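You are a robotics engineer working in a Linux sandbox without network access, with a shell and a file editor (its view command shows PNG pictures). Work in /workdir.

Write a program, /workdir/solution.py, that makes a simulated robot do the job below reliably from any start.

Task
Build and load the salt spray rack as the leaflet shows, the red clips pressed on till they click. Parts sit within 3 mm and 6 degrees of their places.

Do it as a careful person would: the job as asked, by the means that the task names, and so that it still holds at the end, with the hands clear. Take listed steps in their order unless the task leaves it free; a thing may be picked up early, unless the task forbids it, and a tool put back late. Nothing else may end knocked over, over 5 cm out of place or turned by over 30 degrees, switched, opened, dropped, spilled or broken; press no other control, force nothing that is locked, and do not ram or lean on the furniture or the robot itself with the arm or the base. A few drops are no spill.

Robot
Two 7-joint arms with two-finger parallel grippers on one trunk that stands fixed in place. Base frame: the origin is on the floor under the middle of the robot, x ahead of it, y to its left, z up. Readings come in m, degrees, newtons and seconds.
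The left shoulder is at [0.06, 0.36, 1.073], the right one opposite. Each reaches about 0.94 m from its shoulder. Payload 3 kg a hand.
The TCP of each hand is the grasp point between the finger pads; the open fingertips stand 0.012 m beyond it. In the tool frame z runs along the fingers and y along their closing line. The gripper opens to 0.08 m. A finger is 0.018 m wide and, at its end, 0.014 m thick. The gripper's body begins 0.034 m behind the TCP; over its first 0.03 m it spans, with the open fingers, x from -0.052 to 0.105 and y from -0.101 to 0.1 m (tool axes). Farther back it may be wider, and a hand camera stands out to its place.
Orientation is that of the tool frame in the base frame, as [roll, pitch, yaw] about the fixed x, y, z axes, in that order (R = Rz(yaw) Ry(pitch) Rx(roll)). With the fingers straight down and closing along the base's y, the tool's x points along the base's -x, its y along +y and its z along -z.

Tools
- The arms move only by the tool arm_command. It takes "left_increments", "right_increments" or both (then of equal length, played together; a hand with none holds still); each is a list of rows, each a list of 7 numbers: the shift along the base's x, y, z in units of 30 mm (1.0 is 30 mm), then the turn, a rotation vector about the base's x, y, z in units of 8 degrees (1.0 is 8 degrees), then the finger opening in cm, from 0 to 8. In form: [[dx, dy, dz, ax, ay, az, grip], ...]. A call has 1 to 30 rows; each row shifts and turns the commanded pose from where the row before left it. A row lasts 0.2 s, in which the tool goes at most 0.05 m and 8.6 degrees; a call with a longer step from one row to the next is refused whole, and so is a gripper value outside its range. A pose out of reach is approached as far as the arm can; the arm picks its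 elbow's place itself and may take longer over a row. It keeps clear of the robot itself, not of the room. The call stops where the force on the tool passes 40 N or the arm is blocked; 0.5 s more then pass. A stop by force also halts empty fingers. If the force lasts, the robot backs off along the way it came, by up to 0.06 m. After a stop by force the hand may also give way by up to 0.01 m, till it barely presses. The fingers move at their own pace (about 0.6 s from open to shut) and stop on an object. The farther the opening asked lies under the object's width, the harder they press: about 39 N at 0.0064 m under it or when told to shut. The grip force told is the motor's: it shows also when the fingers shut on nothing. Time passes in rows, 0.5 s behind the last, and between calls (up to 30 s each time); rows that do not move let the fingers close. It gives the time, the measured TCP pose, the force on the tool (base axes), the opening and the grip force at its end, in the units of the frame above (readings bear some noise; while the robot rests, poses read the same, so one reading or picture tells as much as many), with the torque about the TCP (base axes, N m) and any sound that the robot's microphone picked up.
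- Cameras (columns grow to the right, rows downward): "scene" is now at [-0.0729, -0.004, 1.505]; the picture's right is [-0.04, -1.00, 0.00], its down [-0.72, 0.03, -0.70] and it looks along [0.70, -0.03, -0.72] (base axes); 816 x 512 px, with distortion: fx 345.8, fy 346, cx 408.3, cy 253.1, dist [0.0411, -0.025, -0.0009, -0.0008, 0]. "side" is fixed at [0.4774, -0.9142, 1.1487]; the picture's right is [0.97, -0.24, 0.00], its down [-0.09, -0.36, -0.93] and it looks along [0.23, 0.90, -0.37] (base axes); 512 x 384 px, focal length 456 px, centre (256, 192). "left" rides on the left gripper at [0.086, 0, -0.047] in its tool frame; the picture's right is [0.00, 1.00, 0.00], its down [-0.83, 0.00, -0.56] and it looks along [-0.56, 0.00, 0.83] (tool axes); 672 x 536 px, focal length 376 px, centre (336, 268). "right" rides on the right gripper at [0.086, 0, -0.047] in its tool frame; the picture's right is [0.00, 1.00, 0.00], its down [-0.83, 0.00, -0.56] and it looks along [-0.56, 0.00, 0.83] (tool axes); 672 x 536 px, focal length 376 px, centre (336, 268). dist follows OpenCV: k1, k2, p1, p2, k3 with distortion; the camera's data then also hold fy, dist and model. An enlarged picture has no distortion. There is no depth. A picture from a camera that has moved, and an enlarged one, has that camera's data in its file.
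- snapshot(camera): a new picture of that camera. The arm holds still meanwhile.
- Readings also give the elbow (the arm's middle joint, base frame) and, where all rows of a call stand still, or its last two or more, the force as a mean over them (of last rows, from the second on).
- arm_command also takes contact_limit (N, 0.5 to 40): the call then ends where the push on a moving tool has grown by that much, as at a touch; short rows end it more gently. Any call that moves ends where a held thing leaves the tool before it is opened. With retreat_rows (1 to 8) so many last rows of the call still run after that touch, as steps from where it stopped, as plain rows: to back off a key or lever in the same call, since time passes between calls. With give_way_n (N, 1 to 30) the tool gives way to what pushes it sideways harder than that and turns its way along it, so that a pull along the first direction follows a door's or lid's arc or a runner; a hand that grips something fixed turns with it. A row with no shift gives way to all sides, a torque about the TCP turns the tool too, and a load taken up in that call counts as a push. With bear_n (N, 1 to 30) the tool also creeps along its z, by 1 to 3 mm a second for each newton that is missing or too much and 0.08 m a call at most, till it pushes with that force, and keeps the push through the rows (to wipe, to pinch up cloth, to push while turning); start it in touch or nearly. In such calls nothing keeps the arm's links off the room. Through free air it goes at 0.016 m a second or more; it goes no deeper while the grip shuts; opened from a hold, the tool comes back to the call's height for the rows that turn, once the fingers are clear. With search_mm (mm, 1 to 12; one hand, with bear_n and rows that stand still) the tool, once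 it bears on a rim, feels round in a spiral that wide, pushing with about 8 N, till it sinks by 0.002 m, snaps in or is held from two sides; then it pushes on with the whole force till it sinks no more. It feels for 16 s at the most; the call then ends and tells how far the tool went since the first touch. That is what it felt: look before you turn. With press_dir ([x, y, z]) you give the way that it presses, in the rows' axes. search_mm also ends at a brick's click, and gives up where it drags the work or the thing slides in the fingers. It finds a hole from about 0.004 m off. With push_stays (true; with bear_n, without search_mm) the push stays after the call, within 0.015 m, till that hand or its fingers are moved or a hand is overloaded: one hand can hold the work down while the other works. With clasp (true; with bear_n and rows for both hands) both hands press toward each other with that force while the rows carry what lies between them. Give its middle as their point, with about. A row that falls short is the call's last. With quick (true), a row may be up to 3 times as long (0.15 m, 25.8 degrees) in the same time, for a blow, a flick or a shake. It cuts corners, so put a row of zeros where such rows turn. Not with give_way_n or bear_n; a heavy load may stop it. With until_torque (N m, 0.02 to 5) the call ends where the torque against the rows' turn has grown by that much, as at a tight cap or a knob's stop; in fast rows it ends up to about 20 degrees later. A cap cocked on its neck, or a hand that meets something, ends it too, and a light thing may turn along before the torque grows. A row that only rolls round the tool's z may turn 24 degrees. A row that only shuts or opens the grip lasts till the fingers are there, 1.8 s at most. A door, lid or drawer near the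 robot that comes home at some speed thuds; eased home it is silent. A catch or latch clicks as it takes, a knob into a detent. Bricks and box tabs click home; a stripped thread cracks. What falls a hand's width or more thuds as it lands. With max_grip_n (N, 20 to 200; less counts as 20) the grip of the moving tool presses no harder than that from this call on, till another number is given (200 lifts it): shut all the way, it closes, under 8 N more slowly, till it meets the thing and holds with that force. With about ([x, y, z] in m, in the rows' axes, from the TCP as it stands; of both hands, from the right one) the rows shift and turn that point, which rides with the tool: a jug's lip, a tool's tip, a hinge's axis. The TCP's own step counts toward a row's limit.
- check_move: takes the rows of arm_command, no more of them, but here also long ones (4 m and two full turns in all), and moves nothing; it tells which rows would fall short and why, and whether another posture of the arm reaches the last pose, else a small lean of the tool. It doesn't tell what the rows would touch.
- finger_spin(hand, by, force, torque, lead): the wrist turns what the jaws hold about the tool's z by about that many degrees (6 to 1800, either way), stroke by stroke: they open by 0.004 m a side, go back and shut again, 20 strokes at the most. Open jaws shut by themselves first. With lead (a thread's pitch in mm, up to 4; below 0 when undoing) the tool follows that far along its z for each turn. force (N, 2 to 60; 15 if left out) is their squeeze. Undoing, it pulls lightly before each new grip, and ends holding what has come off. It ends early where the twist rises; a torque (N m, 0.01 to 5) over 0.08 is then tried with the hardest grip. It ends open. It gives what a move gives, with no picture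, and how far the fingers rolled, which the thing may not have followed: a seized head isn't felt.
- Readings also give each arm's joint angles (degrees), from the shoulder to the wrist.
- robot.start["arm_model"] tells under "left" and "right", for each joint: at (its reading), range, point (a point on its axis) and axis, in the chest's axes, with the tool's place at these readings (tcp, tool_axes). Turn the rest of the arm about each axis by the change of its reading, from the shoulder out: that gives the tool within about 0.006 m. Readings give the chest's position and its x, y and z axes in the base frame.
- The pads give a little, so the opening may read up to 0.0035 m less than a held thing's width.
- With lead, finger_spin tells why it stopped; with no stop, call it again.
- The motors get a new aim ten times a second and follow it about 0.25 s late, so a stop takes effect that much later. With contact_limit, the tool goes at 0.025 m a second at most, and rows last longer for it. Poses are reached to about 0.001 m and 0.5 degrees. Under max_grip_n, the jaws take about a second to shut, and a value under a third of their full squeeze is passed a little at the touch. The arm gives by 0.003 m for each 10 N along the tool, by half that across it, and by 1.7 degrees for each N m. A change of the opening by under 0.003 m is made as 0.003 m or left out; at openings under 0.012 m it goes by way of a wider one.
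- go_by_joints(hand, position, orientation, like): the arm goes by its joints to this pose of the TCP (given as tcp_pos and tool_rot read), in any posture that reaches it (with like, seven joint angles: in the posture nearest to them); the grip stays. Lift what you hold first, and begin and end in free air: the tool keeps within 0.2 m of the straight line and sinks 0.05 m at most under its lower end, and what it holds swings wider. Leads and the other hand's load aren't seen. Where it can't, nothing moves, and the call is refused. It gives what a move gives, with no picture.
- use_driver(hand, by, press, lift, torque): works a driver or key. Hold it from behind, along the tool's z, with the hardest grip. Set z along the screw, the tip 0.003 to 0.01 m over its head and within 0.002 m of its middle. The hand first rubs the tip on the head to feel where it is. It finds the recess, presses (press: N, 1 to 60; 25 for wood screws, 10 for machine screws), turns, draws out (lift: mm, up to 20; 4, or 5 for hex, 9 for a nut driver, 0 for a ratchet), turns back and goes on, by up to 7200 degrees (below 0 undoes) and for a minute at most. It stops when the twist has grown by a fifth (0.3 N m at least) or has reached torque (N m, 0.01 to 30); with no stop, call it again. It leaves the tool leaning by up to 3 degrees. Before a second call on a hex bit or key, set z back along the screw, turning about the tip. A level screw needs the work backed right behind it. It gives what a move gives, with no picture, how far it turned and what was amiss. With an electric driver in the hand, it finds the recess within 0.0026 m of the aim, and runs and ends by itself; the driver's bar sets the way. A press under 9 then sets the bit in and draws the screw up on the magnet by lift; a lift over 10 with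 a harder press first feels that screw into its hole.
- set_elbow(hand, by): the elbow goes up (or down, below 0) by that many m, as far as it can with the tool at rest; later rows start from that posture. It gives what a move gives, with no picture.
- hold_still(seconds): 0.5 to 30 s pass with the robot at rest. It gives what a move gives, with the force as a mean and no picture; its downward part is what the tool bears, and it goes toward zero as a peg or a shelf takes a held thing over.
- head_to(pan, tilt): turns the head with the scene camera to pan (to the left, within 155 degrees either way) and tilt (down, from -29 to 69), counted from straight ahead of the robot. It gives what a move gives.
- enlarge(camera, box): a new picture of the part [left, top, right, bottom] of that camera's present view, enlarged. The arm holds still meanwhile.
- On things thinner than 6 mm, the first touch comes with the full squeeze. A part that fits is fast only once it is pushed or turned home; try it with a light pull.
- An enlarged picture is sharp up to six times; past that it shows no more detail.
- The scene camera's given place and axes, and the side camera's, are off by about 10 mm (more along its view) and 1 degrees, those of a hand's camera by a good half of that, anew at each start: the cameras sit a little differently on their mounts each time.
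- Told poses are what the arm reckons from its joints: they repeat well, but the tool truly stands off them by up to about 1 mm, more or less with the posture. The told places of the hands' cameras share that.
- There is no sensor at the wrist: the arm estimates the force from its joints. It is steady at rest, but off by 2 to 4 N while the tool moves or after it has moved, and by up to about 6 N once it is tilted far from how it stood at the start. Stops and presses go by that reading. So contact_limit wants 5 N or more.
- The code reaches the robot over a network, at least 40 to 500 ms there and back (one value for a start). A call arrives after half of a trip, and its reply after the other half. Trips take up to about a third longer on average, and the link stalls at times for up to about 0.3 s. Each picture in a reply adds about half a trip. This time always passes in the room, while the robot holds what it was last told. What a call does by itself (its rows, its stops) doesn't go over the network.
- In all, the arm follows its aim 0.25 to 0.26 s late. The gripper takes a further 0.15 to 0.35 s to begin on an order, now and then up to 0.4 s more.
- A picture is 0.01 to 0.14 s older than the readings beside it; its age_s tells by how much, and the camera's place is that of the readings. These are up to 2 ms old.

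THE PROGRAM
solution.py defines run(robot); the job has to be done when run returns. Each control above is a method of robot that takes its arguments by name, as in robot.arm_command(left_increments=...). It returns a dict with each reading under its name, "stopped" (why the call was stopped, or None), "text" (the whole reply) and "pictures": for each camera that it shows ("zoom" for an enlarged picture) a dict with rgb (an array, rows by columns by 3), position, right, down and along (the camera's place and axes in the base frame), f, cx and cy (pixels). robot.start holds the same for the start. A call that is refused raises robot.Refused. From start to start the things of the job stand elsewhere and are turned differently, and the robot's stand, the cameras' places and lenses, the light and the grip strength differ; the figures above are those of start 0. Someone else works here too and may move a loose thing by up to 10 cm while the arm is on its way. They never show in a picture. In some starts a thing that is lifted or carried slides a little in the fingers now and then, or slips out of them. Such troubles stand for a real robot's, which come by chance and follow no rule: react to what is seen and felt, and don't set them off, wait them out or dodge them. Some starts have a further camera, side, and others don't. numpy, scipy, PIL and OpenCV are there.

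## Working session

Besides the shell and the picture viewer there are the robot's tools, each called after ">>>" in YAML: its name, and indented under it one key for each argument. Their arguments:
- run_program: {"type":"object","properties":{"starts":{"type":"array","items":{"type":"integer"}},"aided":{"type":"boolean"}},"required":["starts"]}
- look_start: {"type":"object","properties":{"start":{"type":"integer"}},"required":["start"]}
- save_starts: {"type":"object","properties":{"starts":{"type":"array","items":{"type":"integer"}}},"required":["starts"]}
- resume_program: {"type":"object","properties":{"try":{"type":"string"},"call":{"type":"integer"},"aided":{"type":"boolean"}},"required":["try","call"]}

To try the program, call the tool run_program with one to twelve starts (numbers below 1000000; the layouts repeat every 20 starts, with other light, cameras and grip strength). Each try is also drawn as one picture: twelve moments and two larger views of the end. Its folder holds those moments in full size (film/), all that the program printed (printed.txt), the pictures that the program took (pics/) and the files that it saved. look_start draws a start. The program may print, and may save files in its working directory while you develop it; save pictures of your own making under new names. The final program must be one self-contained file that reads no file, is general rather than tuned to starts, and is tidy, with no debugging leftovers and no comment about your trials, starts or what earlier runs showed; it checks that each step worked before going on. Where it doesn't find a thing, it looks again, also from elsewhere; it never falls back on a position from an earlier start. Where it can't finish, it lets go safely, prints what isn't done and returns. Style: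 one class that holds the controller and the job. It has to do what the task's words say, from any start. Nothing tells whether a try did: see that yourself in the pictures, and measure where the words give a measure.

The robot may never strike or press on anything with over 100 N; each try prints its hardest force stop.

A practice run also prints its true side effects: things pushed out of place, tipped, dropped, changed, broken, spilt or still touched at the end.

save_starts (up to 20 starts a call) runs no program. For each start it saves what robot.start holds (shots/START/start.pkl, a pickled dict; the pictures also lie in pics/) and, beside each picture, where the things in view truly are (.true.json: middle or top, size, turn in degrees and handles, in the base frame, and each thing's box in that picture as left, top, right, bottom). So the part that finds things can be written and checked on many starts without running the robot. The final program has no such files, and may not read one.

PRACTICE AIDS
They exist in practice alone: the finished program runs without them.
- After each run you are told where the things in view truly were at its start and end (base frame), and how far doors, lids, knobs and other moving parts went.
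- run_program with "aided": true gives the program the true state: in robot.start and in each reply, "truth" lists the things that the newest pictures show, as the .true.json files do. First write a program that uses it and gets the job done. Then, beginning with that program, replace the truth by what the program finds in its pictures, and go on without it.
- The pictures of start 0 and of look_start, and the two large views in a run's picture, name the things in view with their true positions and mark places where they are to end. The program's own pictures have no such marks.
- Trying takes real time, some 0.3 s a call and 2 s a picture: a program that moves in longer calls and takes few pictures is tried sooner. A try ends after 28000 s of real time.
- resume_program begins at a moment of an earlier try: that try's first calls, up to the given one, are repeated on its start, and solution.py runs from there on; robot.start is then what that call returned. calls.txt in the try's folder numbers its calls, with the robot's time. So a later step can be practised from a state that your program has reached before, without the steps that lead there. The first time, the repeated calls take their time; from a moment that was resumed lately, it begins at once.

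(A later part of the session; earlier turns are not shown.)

```bash
cd /workdir; cat src/d_arm.py src/e_relief.py src/f_search.py
```

```text
# ---------------------------------------------------------------------------------------------
# The arms' joints
# ---------------------------------------------------------------------------------------------

def make_arm(model, chest):
    axes = unit(np.array(model["axis"]) @ chest[:3, :3].T)
    tool = chest @ pose(model["tcp"], Rotation.from_matrix(np.array(model["tool_axes"]).T).as_matrix())
    low, high = np.array(model["range"]).T * DEG
    return Record(axes=axes, points=carry(chest, model["point"]), tool=tool, low=low, high=high,
                  at=np.array(model["at"]) * DEG, twist_sign=-np.sign(axes[6] @ tool[:3, 2]))


def forward(arm, joints):
    """Tool poses, and the points and axes of the joints, for a stack of joint angles."""
    spin, shift = np.tile(np.eye(3), (len(joints), 1, 1)), np.zeros((len(joints), 3))
    points, axes = [], []
    for axis, point, angle in zip(arm.axes, arm.points, (joints - arm.at).T[:, :, None, None]):
        points.append(spin @ point + shift)
        axes.append(spin @ axis)
        k = np.cross(np.eye(3), axis)
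        spin = spin @ (np.eye(3) + np.sin(angle) * k + (1 - np.cos(angle)) * (k @ k))
        shift = points[-1] - spin @ point
    return pose(shift, spin) @ arm.tool, np.stack(points, 1), np.stack(axes, 1)


def solve_arm(arm, tools):
    """Joint angles with the elbow up for a stack of tool poses, and how strained each posture is
    (infinite where the pose is out of reach)."""
    easy = np.array([0, 25, 0, 100, 0, 55, 0]) * DEG
    care = np.array([0, 0, 0.5, 0, 0.15, 0, 0])
    middle = (arm.low[6] + arm.high[6]) / 2
    joints = np.tile(easy, (len(tools), 1))
    joints[:, 6] = arm.twist_sign * lean_and_twist(tools)[1]
    low = np.r_[arm.low[:3], 27 * DEG, arm.low[4:6], -99]
    high = np.r_[arm.high[:6], 99]
    for i in range(16):
        now, points, axes = forward(arm, joints)
        error = between(now, tools) * [1, 1, 1, 0.3, 0.3, 0.3]
        slope = np.concatenate([np.cross(axes, now[:, None, :3, 3] - points), 0.3 * axes], 2)
        drift = care * (easy - joints) * (i < 11)
        square = np.swapaxes(slope, 1, 2) @ slope + np.eye(6) * (0.002 if i < 5 else 0.0001)
        rest = error - np.einsum("nj,njk->nk", drift, slope)
        step = drift + (slope @ np.linalg.solve(square, rest[..., None]))[..., 0]
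        joints = np.clip(joints + step / np.maximum(1, np.abs(step).max(1) / 0.5)[:, None], low, high)
    joints[:, 6] = (joints[:, 6] - middle + np.pi) % (2 * np.pi) + middle - np.pi
    room = np.minimum(joints - arm.low, arm.high - joints) / DEG
    elbow, wrist = joints[:, 3] / DEG, joints[:, 5] / DEG
    strain = (np.maximum(0, 30 - room.min(1)) / 15) ** 2 + (np.maximum(0, 60 - elbow) / 15) ** 2 \
        + (np.maximum(0, wrist - 110) / 20) ** 2 + (joints[:, 2] / DEG / 40) ** 2 + (joints[:, 4] / DEG / 70) ** 2
    return joints, np.where((norm(error) < MM) & (room.min(1) > 6) & (elbow > 33) & (wrist < 150), strain, np.inf)


def lean_and_twist(tools):
    """A tool's orientation as a turn about the vertical, followed by a lean from straight down."""
    fingers = tools[..., :3, 2]
    lean = unit(np.cross(-Z, fingers)) * np.arccos(np.clip(-fingers[..., 2:], -1, 1))
    level = Rotation.from_rotvec(-lean).as_matrix() @ tools[..., :3, :3]
    return lean, np.arctan2(-level[..., 1, 0], -level[..., 0, 0])


def tool_pose(at, lean, twist):
    return pose(at, Rotation.from_rotvec(lean).as_matrix()) @ turn(Z, twist / DEG) @ DOWN


# ---------------------------------------------------------------------------------------------
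# Room to move: the bench as a map of heights, in cells of 1 mm
# ---------------------------------------------------------------------------------------------

MAP_CORNER, MAP_SIZE = np.array([0.3, -0.8]), np.array([1000, 1600])


def height_map(things, bench):
    heights = np.full(MAP_SIZE, bench, np.float32)
    for thing in things:
        for piece in thing.shape.pieces:
            ends = (carry(thing.pose, piece.faces.reshape(-1, 3))[:, :2] - MAP_CORNER) / MM
            low, high = np.clip([ends.min(0), ends.max(0) + 2], 0, MAP_SIZE).astype(int)
            x, y = np.ix_(*(MAP_CORNER[k] + np.arange(low[k], high[k]) * MM for k in (0, 1)))
            normals = piece.normals @ thing.pose[:3, :3].T
            top, bottom = np.inf, -np.inf
            for (a, b, c), offset in zip(normals, piece.offsets - normals @ thing.pose[:3, 3]):
                z = -(a * x + b * y + offset) / (c if abs(c) > 1e-6 else 1e-6)
                top, bottom = (np.minimum(top, z), bottom) if c >= -1e-6 else (top, np.maximum(bottom, z))
            patch = heights[low[0]:high[0], low[1]:high[1]]
            np.maximum(patch, np.where(top >= bottom, top, bench), out=patch, casting="unsafe")
    return heights


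def widened(heights, mm):
    """The map with everything on it grown sideways."""
    corner = round(mm * 0.29)
    square, diamond = 2 * (mm - 2 * corner) + 1, cv2.getStructuringElement(cv2.MORPH_CROSS, (3, 3))
    heights = cv2.dilate(heights, np.ones((square, square), np.uint8))
    return cv2.dilate(heights, diamond, iterations=2 * corner) if corner else heights


def ground(heights, points):
    cells = np.clip(np.rint((points[..., :2] - MAP_CORNER) / MM).astype(int), 0, MAP_SIZE - 1)
    return heights[cells[..., 0], cells[..., 1]]


def headroom(heights, points):
    """How far each set of points could sink before it meets something."""
    return (points[..., 2] - ground(heights, points)).min(-1)


def sparse(points, spacing):
    """One of the points from each cube of a grid."""
    return points[np.unique(np.rint(points / spacing), axis=0, return_index=True)[1]]


FINGER_POINTS = np.r_[box(18, (0, 14.5), (12, -6)) * MM, sparse(FINGER.edges.at, 6 * MM)]
PALM_POINTS = np.r_[PALM.corners, sparse(np.r_[PALM.edges.at, PALM.skin], 22 * MM)]
JOINT_POINTS = lathe([(60, 0), (48, -36), (25, -55)], 10) * MM


def finger_points(openings):
    points = FINGER_POINTS + np.multiply.outer(openings, Y / 2)[..., None, :]
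    return np.concatenate([points, points * (1, -1, 1)], -2)


def wrist_points(arm, joints):
    """Points on the underside of the wrist and of the forearm next to it."""
    points = forward(arm, joints)[1]
    middles = np.stack([points[:, 5], 0.75 * points[:, 5] + 0.25 * points[:, 3]], 1)
    return (middles[:, :, None] + JOINT_POINTS).reshape(len(joints), 2 * len(JOINT_POINTS), 3)


# ---------------------------------------------------------------------------------------------
# Searching pictures for a thing whose pose is not known
# ---------------------------------------------------------------------------------------------

# Hue and its leeway in degrees, then the ranges of strength and of lightness against the grey base.
COLOURS = dict(red=(-8, 25, (0.3, 9), (-9, 9)), orange=(-48, 17, (0.6, 9), (-9, 9)),
               yellow=(-80, 13, (0.45, 9), (-9, 9)), wood=(-56, 22, (0.2, 0.6), (-9, 9)),
               blue=(128, 40, (0.15, 9), (-9, 9)), green=(-148, 35, (0.18, 9), (-9, 9)),
               grey=(0, 999, (-1, 0.17), (-0.6, 9)), white=(0, 999, (-1, 0.19), (0.2, 9)),
               black=(0, 999, (-1, 0.33), (-9, -0.5)), cream=(-45, 35, (0.02, 0.22), (-0.5, 9)),
               mirror=(-56, 130, (-1, 0.6), (-1.1, 9)))
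LEVEL = np.array([1, 1, 0, 0, 0, 1])


def tint(view, colour):
    """How well each pixel of a view shows a colour, from 0 to 1."""
    r, g, b = (np.log(view.rgb + 12) - np.log(view.lens.grey + 12).astype(np.float32)).transpose(2, 0, 1)
    hue, leeway, strength, lightness = COLOURS[colour]
    off = np.abs((np.arctan2(b - g, r - g) / DEG - hue + 180) % 360 - 180)
    s, light = np.hypot(r - g, b - g), np.maximum(np.maximum(r, g), b)
    margins = (leeway - off) / 8, (s - strength[0]) / 0.08, (strength[1] - s) / 0.08, \
        (light - lightness[0]) / 0.2, (lightness[1] - light) / 0.2
    return np.clip(np.min(margins, 0) + 0.5, 0, 1).astype(np.float32)


def cover(view, things, grow):
    """The pixels in which a view shows some things, grown by a few."""
    mask = np.zeros(view.rgb.shape[:2], np.uint8)
    for thing in things:
        for piece in thing.shape.pieces:
            pixels = project(view, carry(thing.pose, piece.faces.reshape(-1, 3)))[0]
            cv2.fillConvexPoly(mask, cv2.convexHull(np.rint(pixels).astype(np.int32)), 1)
    return cv2.dilate(mask, np.ones((2 * grow + 1,) * 2, np.uint8))


def without(view, things):
    """A view with the edges of some known things wiped out."""
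    mask = np.zeros(view.rgb.shape[:2], np.uint8)
    for thing in things:
        seen = seen_edges(view, thing.shape, thing.pose, [t for t in things if t is not thing])
        half = seen.normal[:, ::-1] * (1, -1) * (thing.shape.step / 2 * seen.scale)[:, None]
        cv2.polylines(mask, np.rint(np.stack([seen.pixels - half, seen.pixels + half], 1)).astype(np.int32), False, 1, 4)
    return Record(**{**vars(view), "slant": view.slant * (1 - mask)[..., None]})


def clues(view, colour, known, blur):
    """What a view shows beside some known things: a colour, the run of its edges, their nearness."""
    lines = view.slant / (norm(view.slant)[..., None] + (2.5 * view.faint) ** 2)
    near = cv2.dilate(norm(lines), np.ones((8 * blur + 3,) * 2, np.uint8))
    layers = np.dstack([tint(view, colour), 1.6 * blur * cv2.GaussianBlur(lines, (0, 0), 1.5 * blur), near])
    free = 1 - (cover(view, view.fingers, 10) | cover(view, known, 1)).astype(np.float32)
    return Record(view=view, layers=layers * free[..., None], free=free)


def likeness(evidence, form, poses):
    """How well each of many poses of a shape agrees with the views in its colour and in its edges."""
    edges = form.edges
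    some = np.random.default_rng(0).permutation(len(edges.at))[:260]
    at, along, n1, n2, sharp = (a[some] for a in (edges.at, edges.along, edges.n1, edges.n2, edges.sharp))
    points, ahead, skin = carry(poses, at), carry(poses, at + 0.1 * MM * along), carry(poses, form.skin[:40])
    sums = np.zeros((4, len(poses)))
    for clue in evidence:
        pixels = project(clue.view, skin)[0]
        sums[:2] += pick(clue.layers, pixels)[..., 0].sum(1), pick(clue.free, pixels).sum(1)
        eye = carry(inverse(poses), clue.view.camera[:3, 3])
        c1, c2 = eye @ n1.T - (at * n1).sum(1), eye @ n2.T - (at * n2).sum(1)
        shown = np.nonzero((c1 * c2 < 0) | sharp & (np.minimum(c1, c2) > 0))
        pixels = project(clue.view, points[shown])[0]
        dx, dy = unit(project(clue.view, ahead[shown])[0] - pixels).T
        weight, seen = np.where(c1[shown] * c2[shown] < 0, 1, 0.4), pick(clue.layers, pixels)
        agree = np.minimum(seen[:, 1] * (dy * dy - dx * dx) - seen[:, 2] * 2 * dx * dy, 1.2)
        sums[2:] += [np.bincount(shown[0], weight * a, len(poses)) for a in (agree, pick(clue.free, pixels))]
    return sums[0] / (sums[1] + 20), sums[2] / (sums[3] + 20)


def heat_map(evidence, grid):
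    """How well the views agree on the colour, with edges near, at the points of a grid."""
    votes, voters = 0, 0
    for clue in evidence:
        pixels = project(clue.view, grid)[0]
        votes += pick(clue.layers[..., 0] * clue.layers[..., 3], pixels)
        voters += pick(clue.free, pixels)
    return ndimage.gaussian_filter((votes / (voters + 0.7)) ** 4, 0.7)


def best_guess(evidence, kind, spot, bench, random):
    """The likeliest pose of a kind of thing that takes in a spot, bred from random ones."""
    form, count = kind.shape, 1200
    free = LEVEL if kind.fixture else np.ones(6)
    size, middle = norm(form.high - form.low), (form.high + form.low) / 2
    flips = pose(middle) @ (turn(Z, [90, 180, 270]) if kind.fixture else turn(np.eye(3), 180)) @ pose(-middle)
    lean = random.normal(0, 20, count) * (random.random(count) < 0.3) * free[3]
    poses = turn(Z, random.uniform(0, 360, count)) @ turn(X, lean) @ turn(Z, random.uniform(0, 360, count)) \
        @ kind.rests[random.integers(len(kind.rests), size=count)]
    inside = form.skin[random.integers(len(form.skin), size=count)]
    poses = pose(spot + random.normal(0, 3 * MM, (count, 3))) @ poses @ pose(-inside)
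    height = lowest(form, poses) - bench
    poses[:, 2, 3] += np.clip(height, 0, 0.1 * free[2]) * (random.random(count) < 0.7) - height
    for spread in (0.12, 0.08, 0.06, 0.04, 0.03, 0.02, 0.01):
        best = poses[np.argsort(-np.add(*likeness(evidence, form, poses)))[:20]]
        steps = random.normal(0, spread, (200, 6)) * free * np.r_[0.3 * (form.high - form.low) + 0.3 * size, 2, 2, 2]
        steps *= random.random((200, 6)) < 0.45
        moves = pose(middle + steps[:, :3], Rotation.from_rotvec(steps[:, 3:]).as_matrix()) @ pose(-middle)
        poses = np.concatenate([best, np.repeat(best, 10, 0) @ moves, *(best[:6, None] @ flips)])
        poses[:, 2, 3] += np.maximum(0, bench - lowest(form, poses))
    return poses[np.add(*likeness(evidence, form, poses)).argmax()]


def standing_guesses(evidence, form, grid):
    """The likeliest of the places of a grid for a round thing that stands upright."""
    heat = sum(heat_map(evidence, grid + share * form.high[2] * Z) for share in (0.5, 0.95))
    spots = grid.reshape(-1, 3)[np.argsort(-heat.ravel())[:1500]]
    scores = np.add(*likeness(evidence, form, pose(spots)))
    for _ in range(4):
        best = spots[scores.argmax()]
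        scores[norm(spots - best) < 0.015] = -1
        yield pose(best)


def levelled(kind, where):
    """A part's pose, tipped into the nearest of the ways it can lie, on the same ground."""
    ups = (kind.rests[:, None] @ kind.twins)[..., 2, :3].reshape(-1, 3) @ where[:3, :3].T
    up, middle = ups[ups[:, 2].argmax()], carry(where, (kind.shape.low + kind.shape.high) / 2)
    tipped = pose(middle) @ turn(unit(np.cross(up, Z)), np.arccos(min(up[2], 1)) / DEG) @ pose(-middle) @ where
    return pose(Z * (lowest(kind.shape, where) - lowest(kind.shape, tipped))) @ tipped


def polish(views, kind, guess, others):
    """Fits a part from a guess, and from the poses that it is easily mistaken for. Returns the
    best pose and its support."""
    first = fit(views, kind.shape, guess, 3 * MM, others)
    starts = [levelled(kind, first[0]), *(first[0] @ other for other in kind.lookalikes)]
    fits = [first] + [fit(views, kind.shape, s, 3 * MM, others) for s in starts if norm(between(s, first[0])) > 0.004]
    return max(fits, key=lambda f: f[1] + 0.02 * f[0][2, 2])
```

```bash
cd /workdir; cat src/h_plan.py; cat dev/tail_dev.py dev/build.py dev/ov.py dev/lg.sh dev/p1.py dev/off.py
```

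```text
# ---------------------------------------------------------------------------------------------
# Planning: which hand and which grip take a part from where it lies to its seat
# ---------------------------------------------------------------------------------------------

WIDE_OPEN = 0.08
REGRIP_COST = 6


def make_room(things, bench):
    heights = height_map(things, bench)
    return Record(tight=widened(heights, 2), loose=widened(heights, 7), wide=widened(heights, 22))


def ways(kind, grips, gives, up):
    """The tool poses and costs, by twin, give and grip, of all ways to put a hand on a part."""
    square = kind.twins[:, None, None] @ grips.tools
    pads, (roll, swing) = pose((square @ PAD)[..., :3, 3]), gives.T[:, :, None]
    tools = pads @ turn(up, swing) @ turn(unit(np.cross(square[..., :3, 1], up)), roll) @ inverse(pads) @ square
    costs = grips.costs + (roll / 5) ** 2 + np.where(swing != 0, 6 + np.abs(swing) / 4, 0)
    return tools, np.broadcast_to(costs, tools.shape[:3])


def squared(where, grip):
    """A part's pose in the tool's frame once the closing pads have turned and centred it for a grip."""
    closing, pads = where[:3, :3] @ grip[:3, 1], PAD[:3, 3]
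    square = PAD @ turn(unit(np.cross(closing, Y)), np.arccos(min(closing[1], 1)) / DEG) @ inverse(PAD) @ where
    return pose(Y * (pads - (square @ grip @ PAD)[:3, 3])) @ square


def lift_needed(room, tools, openings):
    """How much higher the hand has to be to keep clear of things, and to keep well clear."""
    fingers, palm = carry(tools, finger_points(openings)), carry(tools, PALM_POINTS)
    return (np.maximum(0.7 * MM - headroom(room.tight, fingers), 4 * MM - headroom(room.loose, palm)),
            np.maximum(-headroom(room.loose, fingers), 10 * MM - headroom(room.wide, palm)))


def least_openings(form, axes, tools, widths):
    """How wide the fingers must open to come straight down over a part (infinite if they cannot)."""
    alone, openings = pose((0.8, 0, 0), axes), np.full(len(tools), np.inf)
    room = make_room([Record(shape=form, pose=alone)], -1)
    for extra in np.array([8, 12, 17, 24, 32, 44]) * MM:
        left = np.flatnonzero(np.isinf(openings) & (widths + extra <= WIDE_OPEN))
        left = left[lift_needed(room, alone @ tools[left], widths[left] + extra - 1.5 * MM)[0] <= 0]
        openings[left] = widths[left] + extra
    return openings


def rate(arm, room, kind, grips, gives, places, lift):
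    """All ways in which a hand has the room and the reach to hold a part at one of some places,
    if need be staying higher by up to lift. The places differ by a shift and a turn about z."""
    tools, costs = ways(kind, grips, gives, places[0][2, :3])
    lean = np.arccos(np.clip(-(places[0] @ tools)[..., 2, 2], -1, 1)) / DEG
    twin, give, grip = np.nonzero(lean < 68)
    tools, costs = tools[twin, give, grip], (costs + (lean / 35) ** 2)[twin, give, grip]
    place, way = np.nonzero(norm(carry(places[:, None] @ tools, -0.207 * Z) - arm.points[0]) < 0.81)
    openings, near = np.full(len(tools), np.inf), np.unique(way)
    openings[near] = least_openings(kind.shape, places[0][:3, :3], tools[near], grips.widths[grip[near]])
    place, way = (a[np.isfinite(openings[way])] for a in (place, way))
    needed, wanted = lift_needed(room, places[place] @ tools[way], openings[way])
    place, way, needed, wanted = (a[needed <= lift] for a in (place, way, needed.clip(0), wanted))
    at, cost = pose(np.outer(needed, Z)) @ places[place] @ tools[way], costs[way]
    if len(way):
        joints, strain = solve_arm(arm, at)
        spare = headroom(room.wide, wrist_points(arm, joints))
        cost = cost + strain + 2 * needed / lift + 1.5 * (wanted > needed + 2 * MM) \
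            + np.where(spare > 5 * MM, 2 * np.exp(-spare.clip(0) / 0.02), np.inf)
    return Record(cost=cost, tool=at, place=place, twin=twin[way], give=gives[give[way]], grip=grip[way],
                  opening=openings[way], lift=needed)


def cheapest(options, extra=0):
    """The best one of some rated ways, or None."""
    costs = options.cost + extra
    if np.isfinite(costs).any():
        return Record(**{**{key: values[costs.argmin()] for key, values in vars(options).items()}, "cost": costs.min()})
    return None


def least_by(groups, count, costs):
    least = np.full(count, np.inf)
    np.minimum.at(least, groups, costs)
    return least


def rate_taking(arm, room, thing):
    """The ways to take a part. One that swings the part round needs room for that."""
    kind = thing.kind
    options = rate(arm, room, kind, kind.grips, kind.gives, thing.pose[None], 5 * MM)
    for i in np.flatnonzero(np.isfinite(options.cost) & (options.give[:, 1] != 0)):
        pivot = pose((options.tool[i] @ PAD)[:3, 3])
        swept = pivot @ turn(Z, options.give[i, 1] * np.linspace(0.25, 1, 4)) @ inverse(pivot) @ thing.pose
        points = carry(swept, kind.shape.skin[:150])
        blocked = ground(room.tight, points) - points[..., 2]
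        options.cost[i] += 60 * (blocked > 1.5 * MM).mean(1).max() + (np.inf if blocked.max() > 15 * MM else 0)
    return options


def rate_seating(arm, room, kind, grips, seat):
    return rate(arm, room, kind, grips, kind.gives[kind.gives[:, 1] == 0], seat[None], kind.drop)


def rate_parking(arm, room, kind, grips, lot):
    return rate(arm, room, kind, grips, kind.gives[:1], lot.places, 0.5 * MM)


def parking_lots(kind, room, base):
    """Free places on the mat in front of the base to put a part down, in groups that lie alike."""
    form, lots = kind.shape, []
    spots = np.array(list(product((-175, -150, -130), range(-175, 176, 35), [0]))) * MM
    yaws = np.arange(0, 360, 30)
    for rest, cost in zip(kind.rests, kind.rest_costs):
        lying = rest @ pose(-(form.low + form.high) / 2)
        lying[2, 3] -= lowest(form, lying)
        alike = (np.abs((lying @ kind.twins)[:, 2, :3] - lying[2, :3]).max(1) < 0.01).sum()
        places = pose(spots) @ turn(Z, yaws[yaws < 360 / alike])[:, None] @ lying
        points = carry(places, form.edges.at[::5])
        free = (ground(room.wide, carry(base, points)).max(-1) < base[2, 3] + MM) & (points[..., 0].min(-1) > -0.2)
        chosen = [row[ok][np.unique(np.linspace(0, ok.sum() - 1, 6).astype(int))]
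                  for row, ok in zip(places, free) if ok.any()]
        if chosen and np.isfinite(cost):
            lots.append(Record(places=base @ np.concatenate(chosen), cost=cost + REGRIP_COST))
    return lots


def onward_costs(arms, room, kind, seat, lots):
    """For each hand and grip, what it costs to get a part to its seat from there, by way of some
    lots if need be; without a seat, to one of the lots. Notes the same for the lots' places."""
    count, onward = len(kind.grips.costs), {}
    for hand in HANDS:
        onward[hand] = np.full(count, np.inf)
        if seat is not None:
            options = rate_seating(arms[hand], room, kind, kind.grips, seat)
            onward[hand] = least_by(options.grip, count, options.cost)
    holds = [(lot, hand, rate_parking(arms[hand], room, kind, kind.grips, lot)) for lot in lots for hand in HANDS]
    for lot in lots:
        lot.onward = np.full(len(lot.places), lot.cost if seat is None else np.inf)
    for _ in range(4):
        for lot, hand, hold in holds:
            lot.onward = np.minimum(lot.onward, lot.cost + least_by(hold.place, len(lot.places), hold.cost + onward[hand][hold.grip]))
        for lot, hand, hold in holds:
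            onward[hand] = np.minimum(onward[hand], least_by(hold.grip, count, hold.cost + lot.onward[hold.place]))
    return onward


def plan_taking(arms, others, base, thing, seat):
    """The hand and the grip with which to start a part toward its seat, or None."""
    room = make_room(others, base[2, 3])
    taking = {hand: rate_taking(arms[hand], room, thing) for hand in HANDS}
    for relay in (False, True):
        onward = onward_costs(arms, room, thing.kind, seat, parking_lots(thing.kind, room, base) if relay else [])
        moves = [Record(hand=hand, thing=thing, **vars(best)) for hand in HANDS
                 if (best := cheapest(taking[hand], onward[hand][taking[hand].grip]))]
        move = min(moves, key=lambda m: m.cost, default=None)
        if move and move.cost < 2 * REGRIP_COST:
            break
    return move


def plan_putting(arms, others, base, held, seat):
    """Where and how to put down a held part: in its seat, or at a place on its way there. Or None."""
    room, kind, arm = make_room(others, base[2, 3]), held.thing.kind, arms[held.hand]
    grip = Record(tools=inverse(held.pose)[None], widths=np.array([held.width]), costs=np.zeros(1))
    moves = []
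    if seat is not None and (best := cheapest(rate_seating(arm, room, kind, grip, seat))):
        moves.append(Record(seated=True, goal=seat, **vars(best)))
    if not moves or moves[0].cost > 2 * REGRIP_COST:
        lots = parking_lots(kind, room, base)
        onward_costs(arms, room, kind, seat, lots)
        for lot in lots:
            options = rate_parking(arm, room, kind, grip, lot)
            if best := cheapest(options, np.minimum(lot.onward, 99 + lot.cost)[options.place]):
                moves.append(Record(seated=False, goal=lot.places[best.place], **vars(best)))
    return min(moves, key=lambda m: m.cost, default=None)
import pickle, time, os, json, traceback
CFG=json.load(open('/workdir/tmp/cfg.json'))
KINDS={k.name:k for k in BOARDS+CLUTTER+PARTS+[RACK_BASE]}
SEATS=[s for step in STEPS for _,s in step]
LOG=open('log.txt','w')
def log(*a,show=False):
    print(*a,file=LOG,flush=True)
    if show: print(*a)
def fmt(d): return '%s %s'%(np.round(d[:3]*1000,1),np.round(d[3:]/DEG,1))
class Wrap:
    def __init__(s,robot,n=0): s.r=robot; s.n=n; s.start=robot.start; s.Refused=robot.Refused; s.pic=None; s.truth=None
    def __getattr__(s,name):
        f=getattr(s.r,name)
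        def call(**k):
            r=f(**k); s.n+=1
            if r.get('truth'): s.truth=r['truth']
            if name=='enlarge': s.pic=r['pictures']['zoom']
            else:
                h='left' if 'left_increments' in k or k.get('hand')=='left' else 'right'
                extra=[l for l in r['text'].split('\n') if not l.startswith(('left_','right_','left ','right ','time','chest','head'))]
                log('  #%d %.0fs %s %s n=%d %s'%(s.n,r['time'],name[:5],h[0],len(k.get(h+'_increments',[])),{a:b for a,b in k.items() if 'incre' not in a} or ''),'pos',r[h+'_tcp_pos'],'F',r[h+'_wrist_force'],'op',r[h+'_opening'],'gf',r[h+'_grasp_force'],'j',np.round(r[h+'_joint angles']).astype(int).tolist(),'|',r['stopped'] or '',' '.join(extra)[:300])
            return r
        return call
class Dev(RackBuilder):
    def snap(s):
        return dict(things=[(t.kind.name,t.pose,None if t.seat is None else [i for i,q in enumerate(SEATS) if q is t.seat][0]) for t in s.things if hasattr(t,'kind')],
            lenses={h:dict(vars(l)) for h,l in s.lenses.items()},offsets=dict(s.offsets),jaws=dict(s.jaws),working=s.working,bench=s.bench,sizes=s.sizes,last_seen=dict(s.last_seen),
            held=s.held and dict({k:v for k,v in vars(s.held).items() if k!='thing'},index=[i for i,t in enumerate(s.things) if t is s.held.thing][0]),n=s.robot.n,start0=s.start0)
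    def unsnap(s,d):
        s.things=[Record(kind=KINDS[n],shape=KINDS[n].shape,pose=p,seat=None if i is None else SEATS[i]) for n,p,i in d['things']]; s.base=s.things[0]
        s.lenses={h:Record(**l) for h,l in d['lenses'].items()}
        for k in('offsets','jaws','working','bench','sizes','last_seen'): setattr(s,k,d[k])
        if d['held']: h=dict(d['held']); s.held=Record(thing=s.things[h.pop('index')],**h)
    def checkpoint(s):
        pickle.dump(s.snap(),open('ck%d.pkl'%s.robot.n,'wb')); log('CHECKPOINT',s.robot.n)
    def look(s,hand,points=None):
        v=super().look(hand,points); v.n=s.robot.n
        d=s.snap(); d.pop('start0'); pic=dict(s.robot.pic); rgb=pic.pop('rgb')
        cv2.imwrite('v%d.png'%v.n,rgb[...,::-1])
        pickle.dump(dict(d,pic=pic,hand=hand,fingers=[f.pose for f in v.fingers],truth=s.robot.truth),open('v%d.pkl'%v.n,'wb'))
        log('  #%d look %s off %s'%(v.n,hand[0],fmt(s.offsets[hand])))
        return v
    def note(s,what,*a):
        if what in('confirm','held','base','host','sits'):
            t,v,where,share=a[:4]; ref=a[4] if len(a)>4 else t.pose; c=pose((t.shape.low+t.shape.high)/2)
            log('   %s %s share %.2f moved %s'%(what,t.kind.name,share,fmt(between(ref@c,where@c))))
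            pickle.dump((what,t.kind.name,where),open('v%d.fits'%v.n,'ab'))
        elif what in('take','put'):
            m=a[0]
            log(what.upper(),m and '%s %s cost %.1f lean %.0f give %s lift %.1f open %.0f at %s'%(getattr(m,'hand',''),m.thing.kind.name if what=='take' else 'seat' if m.seated else 'park',m.cost,norm(lean_and_twist(m.tool)[0])/DEG,m.give,m.lift*1000,m.opening*1000,np.round(m.tool[:3,3],3)))
        elif what=='inserted': log('   inserted short %.1f miss %s'%(a[0]*1000,fmt(a[1])))
        else: log(what.upper(),'#%d'%s.robot.n,*a,show=True)
    def survey(s):
        if s.base is None:
            super().survey(); log('survey done, missing',[k.name for k in KINDS.values() if s.missing(k)],show=True)
    def fill(s,kind,seat):
        if any(t.seat is seat for t in s.things): return
        s.checkpoint()
        if [i for i,q in enumerate(SEATS) if q is seat][0]>=CFG.get('stop',99): raise Stuck('stop')
        super().fill(kind,seat)
def run(robot):
    t0=time.time()
    ck=CFG.get('resume') and 'arm_model' not in robot.start or CFG.get('force')
    if ck:
        d=pickle.load(open(CFG['resume'],'rb')); w=Wrap(robot,d['n']); w.start=d['start0']
        b=Dev(w); b.start0=d['start0']; b.unsnap(d); b.state=robot.start if 'left_tcp_pos' in robot.start else w.hold_still(seconds=0.5)
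    else:
        b=Dev(Wrap(robot)); b.start0={k:v for k,v in robot.start.items() if k!='pictures'}
        b.start0['pictures']={k:dict(rgb=np.zeros(p['rgb'].shape[:2]+(0,)),f=p['f']) for k,p in robot.start['pictures'].items()}
    try: b.build()
    except Stuck as e: log('STUCK',e,show=True)
    except Exception: log(traceback.format_exc(),show=True)
    log('seated %d of 15, calls %d, sim %.0f s, real %.0f s'%(sum(t.seat is not None for t in b.things if hasattr(t,'seat')),b.robot.n,b.state['time'],time.time()-t0),show=True)
import sys,glob
src=''.join(open(f).read() for f in sorted(glob.glob('/workdir/src/*.py')))
for t in sys.argv[1:]: src+='\n\n'+open(f'/workdir/dev/{t}.py').read()
open('/workdir/solution.py','w').write(src)
"""ov.py RUN n1 n2 ... : overlays of logged views"""
from off import *
KINDS={k.name:k for k in BOARDS+CLUTTER+PARTS+[RACK_BASE]}
def getview(run,n):
    d=pickle.load(open(f'{run}/v{n}.pkl','rb')); rgb=cv2.imread(f'{run}/v{n}.png')[...,::-1].copy()
    v=make_view(dict(d['pic'],rgb=rgb),Record(**d['lenses'][d['hand']])); v.raw=rgb
    v.fingers=[Record(shape=FINGER,pose=p) for p in d['fingers']]
    things=[Record(kind=KINDS[k],shape=KINDS[k].shape,pose=p,seat=s) for k,p,s in d['things']]
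    fits=[]
    if os.path.exists(f'{run}/v{n}.fits'):
        with open(f'{run}/v{n}.fits','rb') as f:
            while True:
                try: fits.append(pickle.load(f))
                except EOFError: break
    return v,d,things,fits
def rundir(r): return sorted(glob.glob(f'/workdir/runs/{r}*'))[0]
if __name__=='__main__':
    run=rundir(sys.argv[1]); ims=[]
    for n in sys.argv[2:]:
        v,d,things,fits=getview(run,int(n))
        im=draw(S,v,[(KINDS[k].shape,p) for w,k,p in fits if w!='base'] if fits else [(t.shape,t.pose) for t in things if not t.kind.fixture])
        cv2.putText(im,n+' '+' '.join(w for w,_,_ in fits),(5,20),0,0.7,(0,255,255),2); ims.append(im)
    tile(ims,3 if len(ims)>4 else 2,'/workdir/tmp/a.png',0.75 if len(ims)>4 else 1)
#!/bin/bash
# short log: lg.sh RUN
grep -v "^  #" $(ls -d /workdir/runs/$1*|head -1)/log.txt | cut -c1-150
from off import *
def light(st):
    d=pickle.load(open(f'/workdir/shots/{st}/start.pkl','rb'))
    b=RackBuilder(Fake(d)); restore(b,st); b.bench=b.base.pose[2,3]
    return b
def desc(p):
    return 'c%.0f l%.0f%s%s'%(p.cost,norm(lean_and_twist(p.tool)[0])/DEG,' give%s'%p.give if p.give.any() else '',' lift%.0f'%(p.lift*1000) if p.lift>0.001 else '')
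def move(b,things,seat):
    t0=time.process_time(); txt=''; odd=False
    W=None if seat is None else b.base.pose@seat
    for n in range(5):
        plans=[plan_taking(b.arms,[o for o in b.things if o is not t],b.base.pose,t,W) for t in things]
        plans=[p for p in plans if p]
        if not plans: txt+=' NO PLAN %s'%[np.round(t.pose[:3,3],3) for t in things]; odd=True; t=things[0] if things else None; break
        p=min(plans,key=lambda p:p.cost); t=p.thing; things=[t]; k=t.kind
        txt+=' %s %s up%.1f %s'%(p.hand[0],np.round(t.pose[:2,3],2),t.pose[2,2],desc(p)); odd|=p.cost>6
        tw=t.pose@k.twins[p.twin]
        inhand=inverse(pose(Z*p.lift)@tw@k.grips.tools[p.grip])@tw
        held=Record(hand=p.hand,thing=t,pose=inhand,width=k.grips.widths[p.grip])
        q=plan_putting(b.arms,[o for o in b.things if o is not t],b.base.pose,held,W)
        if not q: txt+=' NO PUT'; odd=True; break
        txt+=' -> %s %s;'%('seat' if q.seated else 'park%s up%.1f'%(np.round(q.goal[:2,3],2),q.goal[2,2]),desc(q))
        t.pose=q.goal
        if q.seated or seat is None: break
    if t and seat is not None: t.pose=W; t.seat=seat
    if odd and t: print('  %-7s'%t.kind.name[:7],txt,'(%.0fs)'%(time.process_time()-t0),flush=True)
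if __name__=='__main__':
  for st in map(int,sys.argv[1:]):
    b=light(st); print('start',st); T0=time.process_time()
    for t in b.things:
        if not t.kind.fixture and gaps(carry(t.pose,t.shape.skin),[b.base],0.01).min()<0.004: move(b,[t],None)
    for step in STEPS:
        for kind,seat in step: move(b,[t for t in b.of_kind(kind) if t.seat is None],seat)
import sys, os, pickle, glob, json, time
sys.path.insert(0,'/workdir/dev')
from util import *
S=globals()
exec(build())
class Fake:
    def __init__(s,start): s.start=start
def load(st):
    f=sorted(glob.glob(f'/workdir/runs/00[789]_start{st}/survey.pkl'))[-1]
    d=pickle.load(open(f,'rb'))
    b=RackBuilder(Fake(d['start']))
    for h in HANDS: b.cameras[h]=Record(pose=d['cams'][h]['mount'],grey=d['cams'][h]['grey'])
    views=[]
    for p,h,fs in zip(d['pics'],d['hands'],d['fingers']):
        v=make_view(p,b.cameras[h]); v.fingers=[Record(shape=FINGER,pose=v.told@inverse(CAMERA)@q) for q in finger_poses(0.08)]; v.raw=p['rgb']; v.hand=h; views.append(v)
    b.base=Record(kind=RACK_BASE,shape=BASE,pose=d['base'],seat=None); b.bench=d['base'][2,3]; b.things=[b.base]
    return b,views
NAMES={'rack cheek':'cheek','hanger bar':'bar','zinc sample bolt':'zinc bolt','passivated sample bolt':'yellow bolt','oxide sample bolt':'black bolt','fog collector':'collector','fog funnel':'funnel','reference panel':'panel','locking clip':'clip','specimen board':'specimen board','frame board':'frame board'}
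def truth(st):
    out=[]
    for f in glob.glob(f'/workdir/shots/{st}/pics/*.true.json'):
        for t in json.load(open(f))['things']:
            if not any(o['name']==t['name'] and o['centre']==t['centre'] for o in out): out.append(t)
    return out
def centre(t):
    return carry(t.pose,(t.shape.low+t.shape.high)/2)
def compare(st,things,verbose=True):
    T=[t for t in truth(st) if t['name'] in NAMES]; bad=0; errs=[]
    for t in T:
        mine=[m for m in things if m.kind.name==NAMES[t['name']]]
        if not mine: print('   MISSING',t['name'],t['centre']); bad+=1; continue
        def cen(m):
            c=carry(m.pose,m.shape.corners); return [(c.min(0)+c.max(0))/2, centre(m)]
        m=min(mine,key=lambda m:min(norm(c-t['centre']) for c in cen(m)))
        e=min(((c-t['centre']) for c in cen(m)),key=norm)*1000
        tilt=np.degrees(np.arccos(np.clip(m.pose[2,2],-1,1)))
        tt=t['tilt']
        dt=min(abs(tilt-tt),abs(180-tilt-tt) if m.kind.name in('bar','panel') else 999)
        errs.append(norm(e))
        if norm(e)>3 or dt>6: print('   OFF',t['name'],t['centre'],np.round(e,1),'tilt %.0f vs %s'%(tilt,tt)); bad+=1
    return bad,errs

def calibrated(st):
    b,views=load(st); pv=[]
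    for k,h in enumerate(HANDS):
        vs=views[8*k:8*k+4]
        pv.append(pad_view(views[8*k:8*k+8])); adjust(vs,[Record(shape=BASE,pose=b.base.pose)],(4,3,2,1.3),pv[-1:])
    for v in views: v.camera=v.told@v.lens.pose@v.sway.pose
    return b,views,pv
def restore(b,st):
    kinds={k.name:k for k in BOARDS+CLUTTER+PARTS+[RACK_BASE]}
    b.things=[Record(kind=kinds[n],shape=kinds[n].shape,pose=p,seat=None) for n,p in pickle.load(open(f'/workdir/tmp/things{st}.pkl','rb'))]
    b.base=b.things[0]
```

```bash
cd /workdir; sed -n 1,330p src/k_robot.py
```

```text
# ---------------------------------------------------------------------------------------------
# The controller and the job
# ---------------------------------------------------------------------------------------------

BENCH_HEIGHT = 0.74
SURE, LIKELY = 0.62, 0.52
ROW_UNITS = np.repeat([0.03, 8 * DEG], 3)


class Setback(Exception):
    """A move did not work out, and may be tried again."""


class Stuck(Exception):
    """The job cannot go on."""


def errors(shift, spin):
    """Expected errors in mm and degrees, as a slack for a fit."""
    return np.r_[np.multiply(shift, MM), np.multiply(spin, DEG)]


def raised(where, height, axis=Z):
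    return pose(axis * height) @ where


class RackBuilder:
    def __init__(self, robot):
        self.robot, self.state = robot, robot.start
        chest = pose(self.state["chest position"], np.array(self.state["chest axes"]).T)
        self.arms = {hand: make_arm(self.state["arm_model"][hand], chest) for hand in HANDS}
        self.sizes = {name: np.array(p["rgb"].shape[1::-1]) for name, p in self.state["pictures"].items()}
        self.lenses = {hand: Record(pose=np.eye(4), grey=np.full(3, 150.0), f=self.state["pictures"][hand]["f"])
                       for hand in HANDS}
        self.offsets = {hand: np.zeros(6) for hand in HANDS}
        self.jaws = {hand: WIDE_OPEN for hand in HANDS}
        self.random = np.random.default_rng(0)
        self.things, self.base, self.held, self.working, self.last_seen = [], None, None, None, {}
        self.bench = BENCH_HEIGHT

    # -- Readings and motion --------------------------------------------------------------------

    def told(self, hand):
        axes = Rotation.from_euler("xyz", self.state[hand + "_tool_rot"], degrees=True).as_matrix()
        return pose(self.state[hand + "_tcp_pos"], axes)

    def tool(self, hand):
        """The tool's pose, in agreement with the last picture of its camera."""
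        return nudged(self.told(hand), self.offsets[hand])

    def joints(self, hand):
        return np.array(self.state[hand + "_joint angles"]) * DEG

    def opening(self, hand):
        return self.state[hand + "_opening"]

    def drive(self, hand, tools, openings=None, **options):
        """Takes a hand through some poses, one a row. Tells whether nothing stopped it."""
        openings = [self.jaws[hand]] * len(tools) if openings is None else openings
        for first in range(0, len(tools), 30):
            chunk = np.array(tools[first:first + 30])
            steps = between(np.r_[[self.tool(hand)], chunk[:-1]], chunk) / ROW_UNITS
            steps /= np.maximum(1, np.maximum(norm(steps[:, :3]) / 1.6, norm(steps[:, 3:]) / 1.05))[:, None]
            rows = np.c_[steps, 100 * np.array(openings[first:first + 30])].round(6).tolist()
            self.state = self.robot.arm_command(**{hand + "_increments": rows}, **options)
            if self.state["stopped"]:
                return False
        return True

    def line(self, start, goal, step):
        """Poses along a straight line, a step apart at most."""
        way = between(start, goal)
        count = int(max(norm(way[:3]) / step, norm(way[3:]) / (7.5 * DEG))) + 1
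        return [nudged(start, way * (i + 1) / count) for i in range(count)]

    def slide(self, hand, goal, step, **options):
        return self.drive(hand, self.line(self.tool(hand), goal, step) + [goal], **options)

    def set_jaws(self, hand, opening, **options):
        self.jaws[hand] = opening
        self.drive(hand, [self.tool(hand)], **options)

    def twist_to(self, hand, tools, joints):
        """The turn about the vertical that gets a hand to some poses within its last joint's range."""
        change = lean_and_twist(tools)[1] - lean_and_twist(self.tool(hand))[1]
        by_joint = self.arms[hand].twist_sign * (joints[..., 6] - self.joints(hand)[6])
        return change + 2 * np.pi * np.round((by_joint - change) / (2 * np.pi))

    def hand_points(self, hand, opening):
        """Points of a hand and of what it holds, in its tool frame."""
        points = np.r_[PALM_POINTS, finger_points(self.opening(hand)), finger_points(opening)]
        if self.held and self.held.hand == hand:
            points = np.r_[points, carry(self.held.pose, sparse(self.held.thing.shape.edges.at, 8 * MM))]
        return points

    def others(self, thing=None):
        """All known things but one, and but the one that is held."""
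        return [t for t in self.things if t is not thing and not (self.held and t is self.held.thing)]

    def route(self, hand, goal, opening):
        """Poses that lead from over a hand's place to over a goal, clear of all on the bench."""
        arm, start, points = self.arms[hand], self.tool(hand), self.hand_points(hand, opening)
        heights = np.maximum(widened(height_map(self.others(), self.bench), 25), self.bench + 0.05)
        (lean, twist), end_lean = lean_and_twist(start), lean_and_twist(goal)[0]
        change = self.twist_to(hand, goal, solve_arm(arm, goal[None])[0][0])
        shift = goal[:3, 3] - start[:3, 3]
        count = int(max(norm(shift) / 0.03, (abs(change) + norm(end_lean - lean)) / (8 * DEG))) + 2
        t = np.linspace(0, 1, count + 1)[:, None]
        routes = []
        for pull in (0, 0.03, 0.07, 0.12, 0.2):
            at = start[:3, 3] + t * shift
            at += pull * np.sin(np.pi * t) * unit((arm.points[0] - at) * (1, 1, 0))
            route = tool_pose(at, lean + t * (end_lean - lean), twist + t[:, 0] * change)
            floor = at[:, 2] + 0.02 - headroom(heights, carry(route, points))
            floor = ndimage.maximum_filter1d(np.maximum(floor, at[:, 2]), 3)
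            route[:, 2, 3] = (floor - 0.015 * np.abs(np.subtract.outer(*[np.arange(count + 1)] * 2))).max(1)
            routes.append((np.isinf(solve_arm(arm, route[1:-1])[1]).sum(), route))
            if not routes[-1][0]:
                break
        return min(routes, key=lambda r: r[0])[1]

    def travel(self, hand, goal, opening=None):
        """Takes a hand straight up, across, where its fingers go to an opening, and straight down."""
        self.take_turn(hand)
        before, after = self.jaws[hand], self.jaws[hand] if opening is None else opening
        route = self.route(hand, goal, after)
        up = self.line(self.tool(hand), route[0], 0.03)
        across = [p for a, b in zip(route, route[1:]) for p in self.line(a, b, 0.04)]
        across += across[-1:] * ((6 if after != before else 0) - len(across))
        rest = across + self.line(route[-1], goal, 0.013) + [goal] * 2
        self.jaws[hand] = after
        if not self.drive(hand, up + rest, [before] * len(up) + [after] * len(rest)):
            raise Setback("the hand was stopped on its way")
        if norm(between(self.tool(hand), goal)[:3]) > 3 * MM:
            self.slide(hand, goal, 0.01)

    def take_turn(self, hand):
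        """Sends the other hand to its side before this one works."""
        if self.working != hand:
            self.working = other = HANDS[hand == "left"]
            self.withdraw(other)
            self.working = hand

    def withdraw(self, hand):
        shoulder = self.arms[hand].points[0]
        rest = pose(shoulder + (0.36, 0.25 * shoulder[1], 0)) @ turn(Z, -60) @ DOWN
        if norm(between(self.tool(hand), rest)[:3]) > 0.02:
            self.travel(hand, rest)

    # -- Looking --------------------------------------------------------------------------------

    def look(self, hand, points=None):
        """A view through a hand's camera, enlarged on some points if any are given."""
        lens, size = self.lenses[hand], self.sizes[hand]
        frame = np.r_[0, 0, size]
        if points is not None:
            whole = Record(camera=self.tool(hand) @ CAMERA @ lens.pose, f=lens.f, centre=size / 2)
            pixels = project(whole, points)[0].clip(0, size)
            half = size / 2 * np.clip(((np.ptp(pixels, axis=0) + 90) / size).max(), 0.35, 1)
            middle = np.clip((pixels.min(0) + pixels.max(0)) / 2, half, size - half)
            frame = np.r_[middle - half, middle + half].round().astype(int)
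        view = make_view(self.robot.enlarge(camera=hand, box=frame.tolist())["pictures"]["zoom"], lens)
        self.offsets[hand] = between(self.told(hand), view.told @ inverse(CAMERA))
        view.fingers = [Record(shape=FINGER, pose=self.tool(hand) @ p) for p in finger_poses(self.opening(hand))]
        return view

    def viewpoints(self, hand, aim, distance, count, twist_apart=0):
        """Tool poses that show a point from well spread directions, in a handy order."""
        around, slope, roll = np.array(list(product(range(0, 360, 30), (8, 22, 36), range(0, 360, 30)))).T
        around = around + self.random.uniform(0, 30)
        eyes = pose(aim) @ turn(Z, around) @ turn(Y, slope) @ turn(Z, roll) @ pose(Z * distance) @ DOWN
        tools = eyes @ inverse(CAMERA)
        joints, cost = solve_arm(self.arms[hand], tools)
        twist = self.twist_to(hand, tools, joints) / DEG
        cost = cost + (norm(lean_and_twist(tools)[0]) / (35 * DEG)) ** 2 + np.abs(twist) / 150
        heights = widened(height_map(self.others(), self.bench + 0.06), 25)
        cost[headroom(heights, carry(tools, self.hand_points(hand, WIDE_OPEN))) < 0.02] = np.inf
        chosen = []
        while len(chosen) < count and np.isfinite(cost.min()):
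            chosen.append(cost.argmin())
            apart = norm(eyes[:, :3, 2] - eyes[chosen[-1], :3, 2]) / DEG
            cost = cost + 8 * np.exp(-(apart / 28) ** 2) + twist_apart * np.exp(-((twist - twist[chosen[-1]]) / 60) ** 2)
        chosen.sort(key=lambda i: twist[i])
        return tools[chosen[::-1] if chosen and abs(twist[chosen[-1]]) < abs(twist[chosen[0]]) else chosen]

    def look_around(self, hand, aim, distance, count, points=None, twist_apart=0):
        views = []
        for tool in self.viewpoints(hand, aim, distance, count, twist_apart):
            self.travel(hand, tool, WIDE_OPEN)
            views.append(self.look(hand, points))
        return views

    def nearer_hand(self, point):
        return min(HANDS, key=lambda hand: norm(self.arms[hand].points[0] - point) - 0.03 * (hand == self.working))

    # -- Finding things -------------------------------------------------------------------------

    def find_mat(self):
        """Roughly where the green mat lies, from the head's camera."""
        for pan in (None, 0, 40, -40):
            if pan is not None:
                self.state = self.robot.head_to(pan=pan, tilt=45)
            picture = self.robot.enlarge(camera="scene", box=[0, 0, *self.sizes["scene"].tolist()])["pictures"]["zoom"]
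            view = make_view(picture, Record(pose=np.eye(4), grey=np.median(picture["rgb"].reshape(-1, 3), 0)))
            pixels = np.argwhere(ndimage.binary_opening(tint(view, "green") > 0.5, iterations=2))[:, ::-1]
            rays = np.c_[(pixels - view.centre) / view.f, np.ones(len(pixels))] @ view.camera[:3, :3].T
            points = view.camera[:3, 3] + rays * (self.bench - view.camera[2, 3]) / rays[:, 2:].clip(max=-0.1)
            if len(points) > 300:
                points = points[norm(points - np.median(points, 0)) < 0.4]
                return np.percentile(points, (1, 99), 0).mean(0)
        raise Stuck("the mat is not in sight")

    def calibrate(self, hand, aim):
        """Views the base from all round, to learn its pose and how the hand's camera truly sits.
        Returns the base, the views, and the view of the finger pads."""
        lens = self.lenses[hand]
        for _ in range(3):
            views = self.look_around(hand, aim, 0.32, 4, twist_apart=6)
            guess = best_guess([clues(v, "grey", [], 4) for v in views], RACK_BASE, aim, self.bench, self.random)
            trials = []
            for ahead in (0, -12, 12):
                base, lens.pose = Record(kind=RACK_BASE, shape=BASE, pose=guess, seat=None), at_mm(0, 0, ahead)
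                for view in views:
                    view.sway.pose, view.camera = np.eye(4), view.told @ lens.pose
                adjust(views, [base], (12, 8, 5, 3, 2, 1.3))
                trials.append((support(views, BASE, base.pose), base, lens.pose))
            _, base, lens.pose = max(trials, key=lambda trial: trial[0])
            pads = pad_view(views)
            adjust(views, [base], (4, 3, 2, 1.3, 1), [pads])
            if support(views, BASE, base.pose) > 0.58:
                plate = carry(base.pose, box((10, 70), 100, (PLATE, PLATE)) * MM)
                lens.grey = np.median(np.concatenate([pick(v.rgb, project(v, plate)[0]) for v in views]), 0)
                return base, views, pads
            lens.pose = np.eye(4)
        raise Stuck("the base is not in sight")

    def side_of(self, hand):
        return carry(self.base.pose, (-0.03, 0.31 if hand == "left" else -0.31, 0))

    def survey(self):
        """Finds the base, calibrates both cameras on it, and finds all that stands around it."""
        aim, views, pad_views = self.find_mat(), [], []
        self.things = [Record(shape=shape([unseen]), pose=pose(aim))
                       for unseen in (box((170, 450), 700, (0, 270)), box(600, 1200, (0, 80)))]
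        for hand in HANDS:
            self.base, near, pads = self.calibrate(hand, aim)
            aim, self.bench = self.base.pose[:3, 3], self.base.pose[2, 3]
            views += near + self.look_around(hand, self.side_of(hand), 0.38, 4)
            pad_views.append(pads)
        self.things = [self.base]
        for kind in BOARDS:
            self.find_fixture(kind, views)
        adjust(views, self.things, (5, 3, 2, 1.3, 1), pad_views)
        self.bench = self.base.pose[2, 3]
        for kind in CLUTTER:
            self.find_fixture(kind, views)
        self.find_parts(PARTS, views)

    def search(self, kind):
        """Looks for the missing parts of a kind: where one was last seen, then all over the bench."""
        aims = [self.side_of("left"), self.side_of("right"), self.base.pose[:3, 3]]
        aims = [(aim, 0.34, 4) for aim in (aims if any(kind is k for k in FRAME_PARTS) else aims[1:] + aims[:1])]
        if kind.name in self.last_seen:
            aim = np.r_[self.last_seen.pop(kind.name)[:2], self.bench + 0.02]
            aims = [(aim, 0.27, 3)] + sorted(aims, key=lambda a: norm(a[0] - aim))
        for aim, distance, count in aims:
            self.find_parts([kind], self.look_around(self.nearer_hand(aim), aim, distance, count))
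            if not self.missing(kind):
                return

    def forget(self, thing, spot):
        self.things = [t for t in self.things if t is not thing]
        self.last_seen[thing.kind.name] = spot

    def of_kind(self, kind):
        return [t for t in self.things if t.kind is kind]

    def find_fixture(self, kind, views):
        """Searches some views for a board, or for one of the things that stand around."""
        evidence = [clues(v, kind.colour, [t for t in self.things if t.kind.blocks_view], 4) for v in views]
        score, best = 0, None
        for spot in islice(self.hot_spots(evidence, 0.012, 0.1), 9):
            where = best_guess(evidence, kind, spot, self.bench, self.random)
            where = fit(views, kind.shape, where, 8 * MM, slack=LEVEL * 0.03 + 1e-4)[0]
            if (gaps(carry(where, kind.shape.skin), self.things, 0.01) < 5 * MM).mean() < 0.4:
                score, best = max((score, best), (sum(likeness(evidence, kind.shape, where[None]))[0], where),
                                  key=lambda found: found[0])
            if score > kind.sure:
                break
        if score > 0.75 * kind.sure:
            self.add(kind, best)

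    def find_parts(self, kinds, views):
        """Searches some views for the parts of some kinds that are not known yet."""
        views, before = [without(v, self.things) for v in views], len(self.things)
        for kind in kinds:
            doubtful, known = [], len(self.things)
            for score, where in self.candidates(kind, views):
                doubtful.append((score, where))
                if score > SURE:
                    self.add(kind, where)
            for score, where in sorted(doubtful, key=lambda d: -d[0]):
                if score > LIKELY and self.missing(kind) and self.is_free(kind, where):
                    self.add(kind, where)
            views = [without(v, self.things[known:]) for v in views]
        self.sort_finishes([t for t in self.things[before:] if t.shape is BOLT], views)

    def sort_finishes(self, bolts, views):
        """Deals the finishes out among some bolts by their colours."""
        kinds, shares = [bolt.kind for bolt in bolts], {}
        for kind in {k.name: k for k in kinds}.values():
            evidence = [clues(v, kind.colour, [], 1) for v in views]
            shares[kind.name] = likeness(evidence, BOLT, np.array([b.pose for b in bolts]))[0]
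        if bolts:
            for kind, i in zip(kinds, linear_sum_assignment([-shares[k.name] for k in kinds])[1]):
                bolts[i].kind = kind

    def missing(self, kind):
        return kind.count - len(self.of_kind(kind))

    def is_free(self, kind, where):
        """Whether no known part already fills the room that a new one would take."""
        parts = [t for t in self.things if not t.kind.fixture]
        return (gaps(carry(where, kind.shape.skin), parts, 2 * MM) < MM).mean() < 0.3

    def add(self, kind, where):
        self.things.append(Record(kind=kind, shape=kind.shape, pose=where, seat=None))
```

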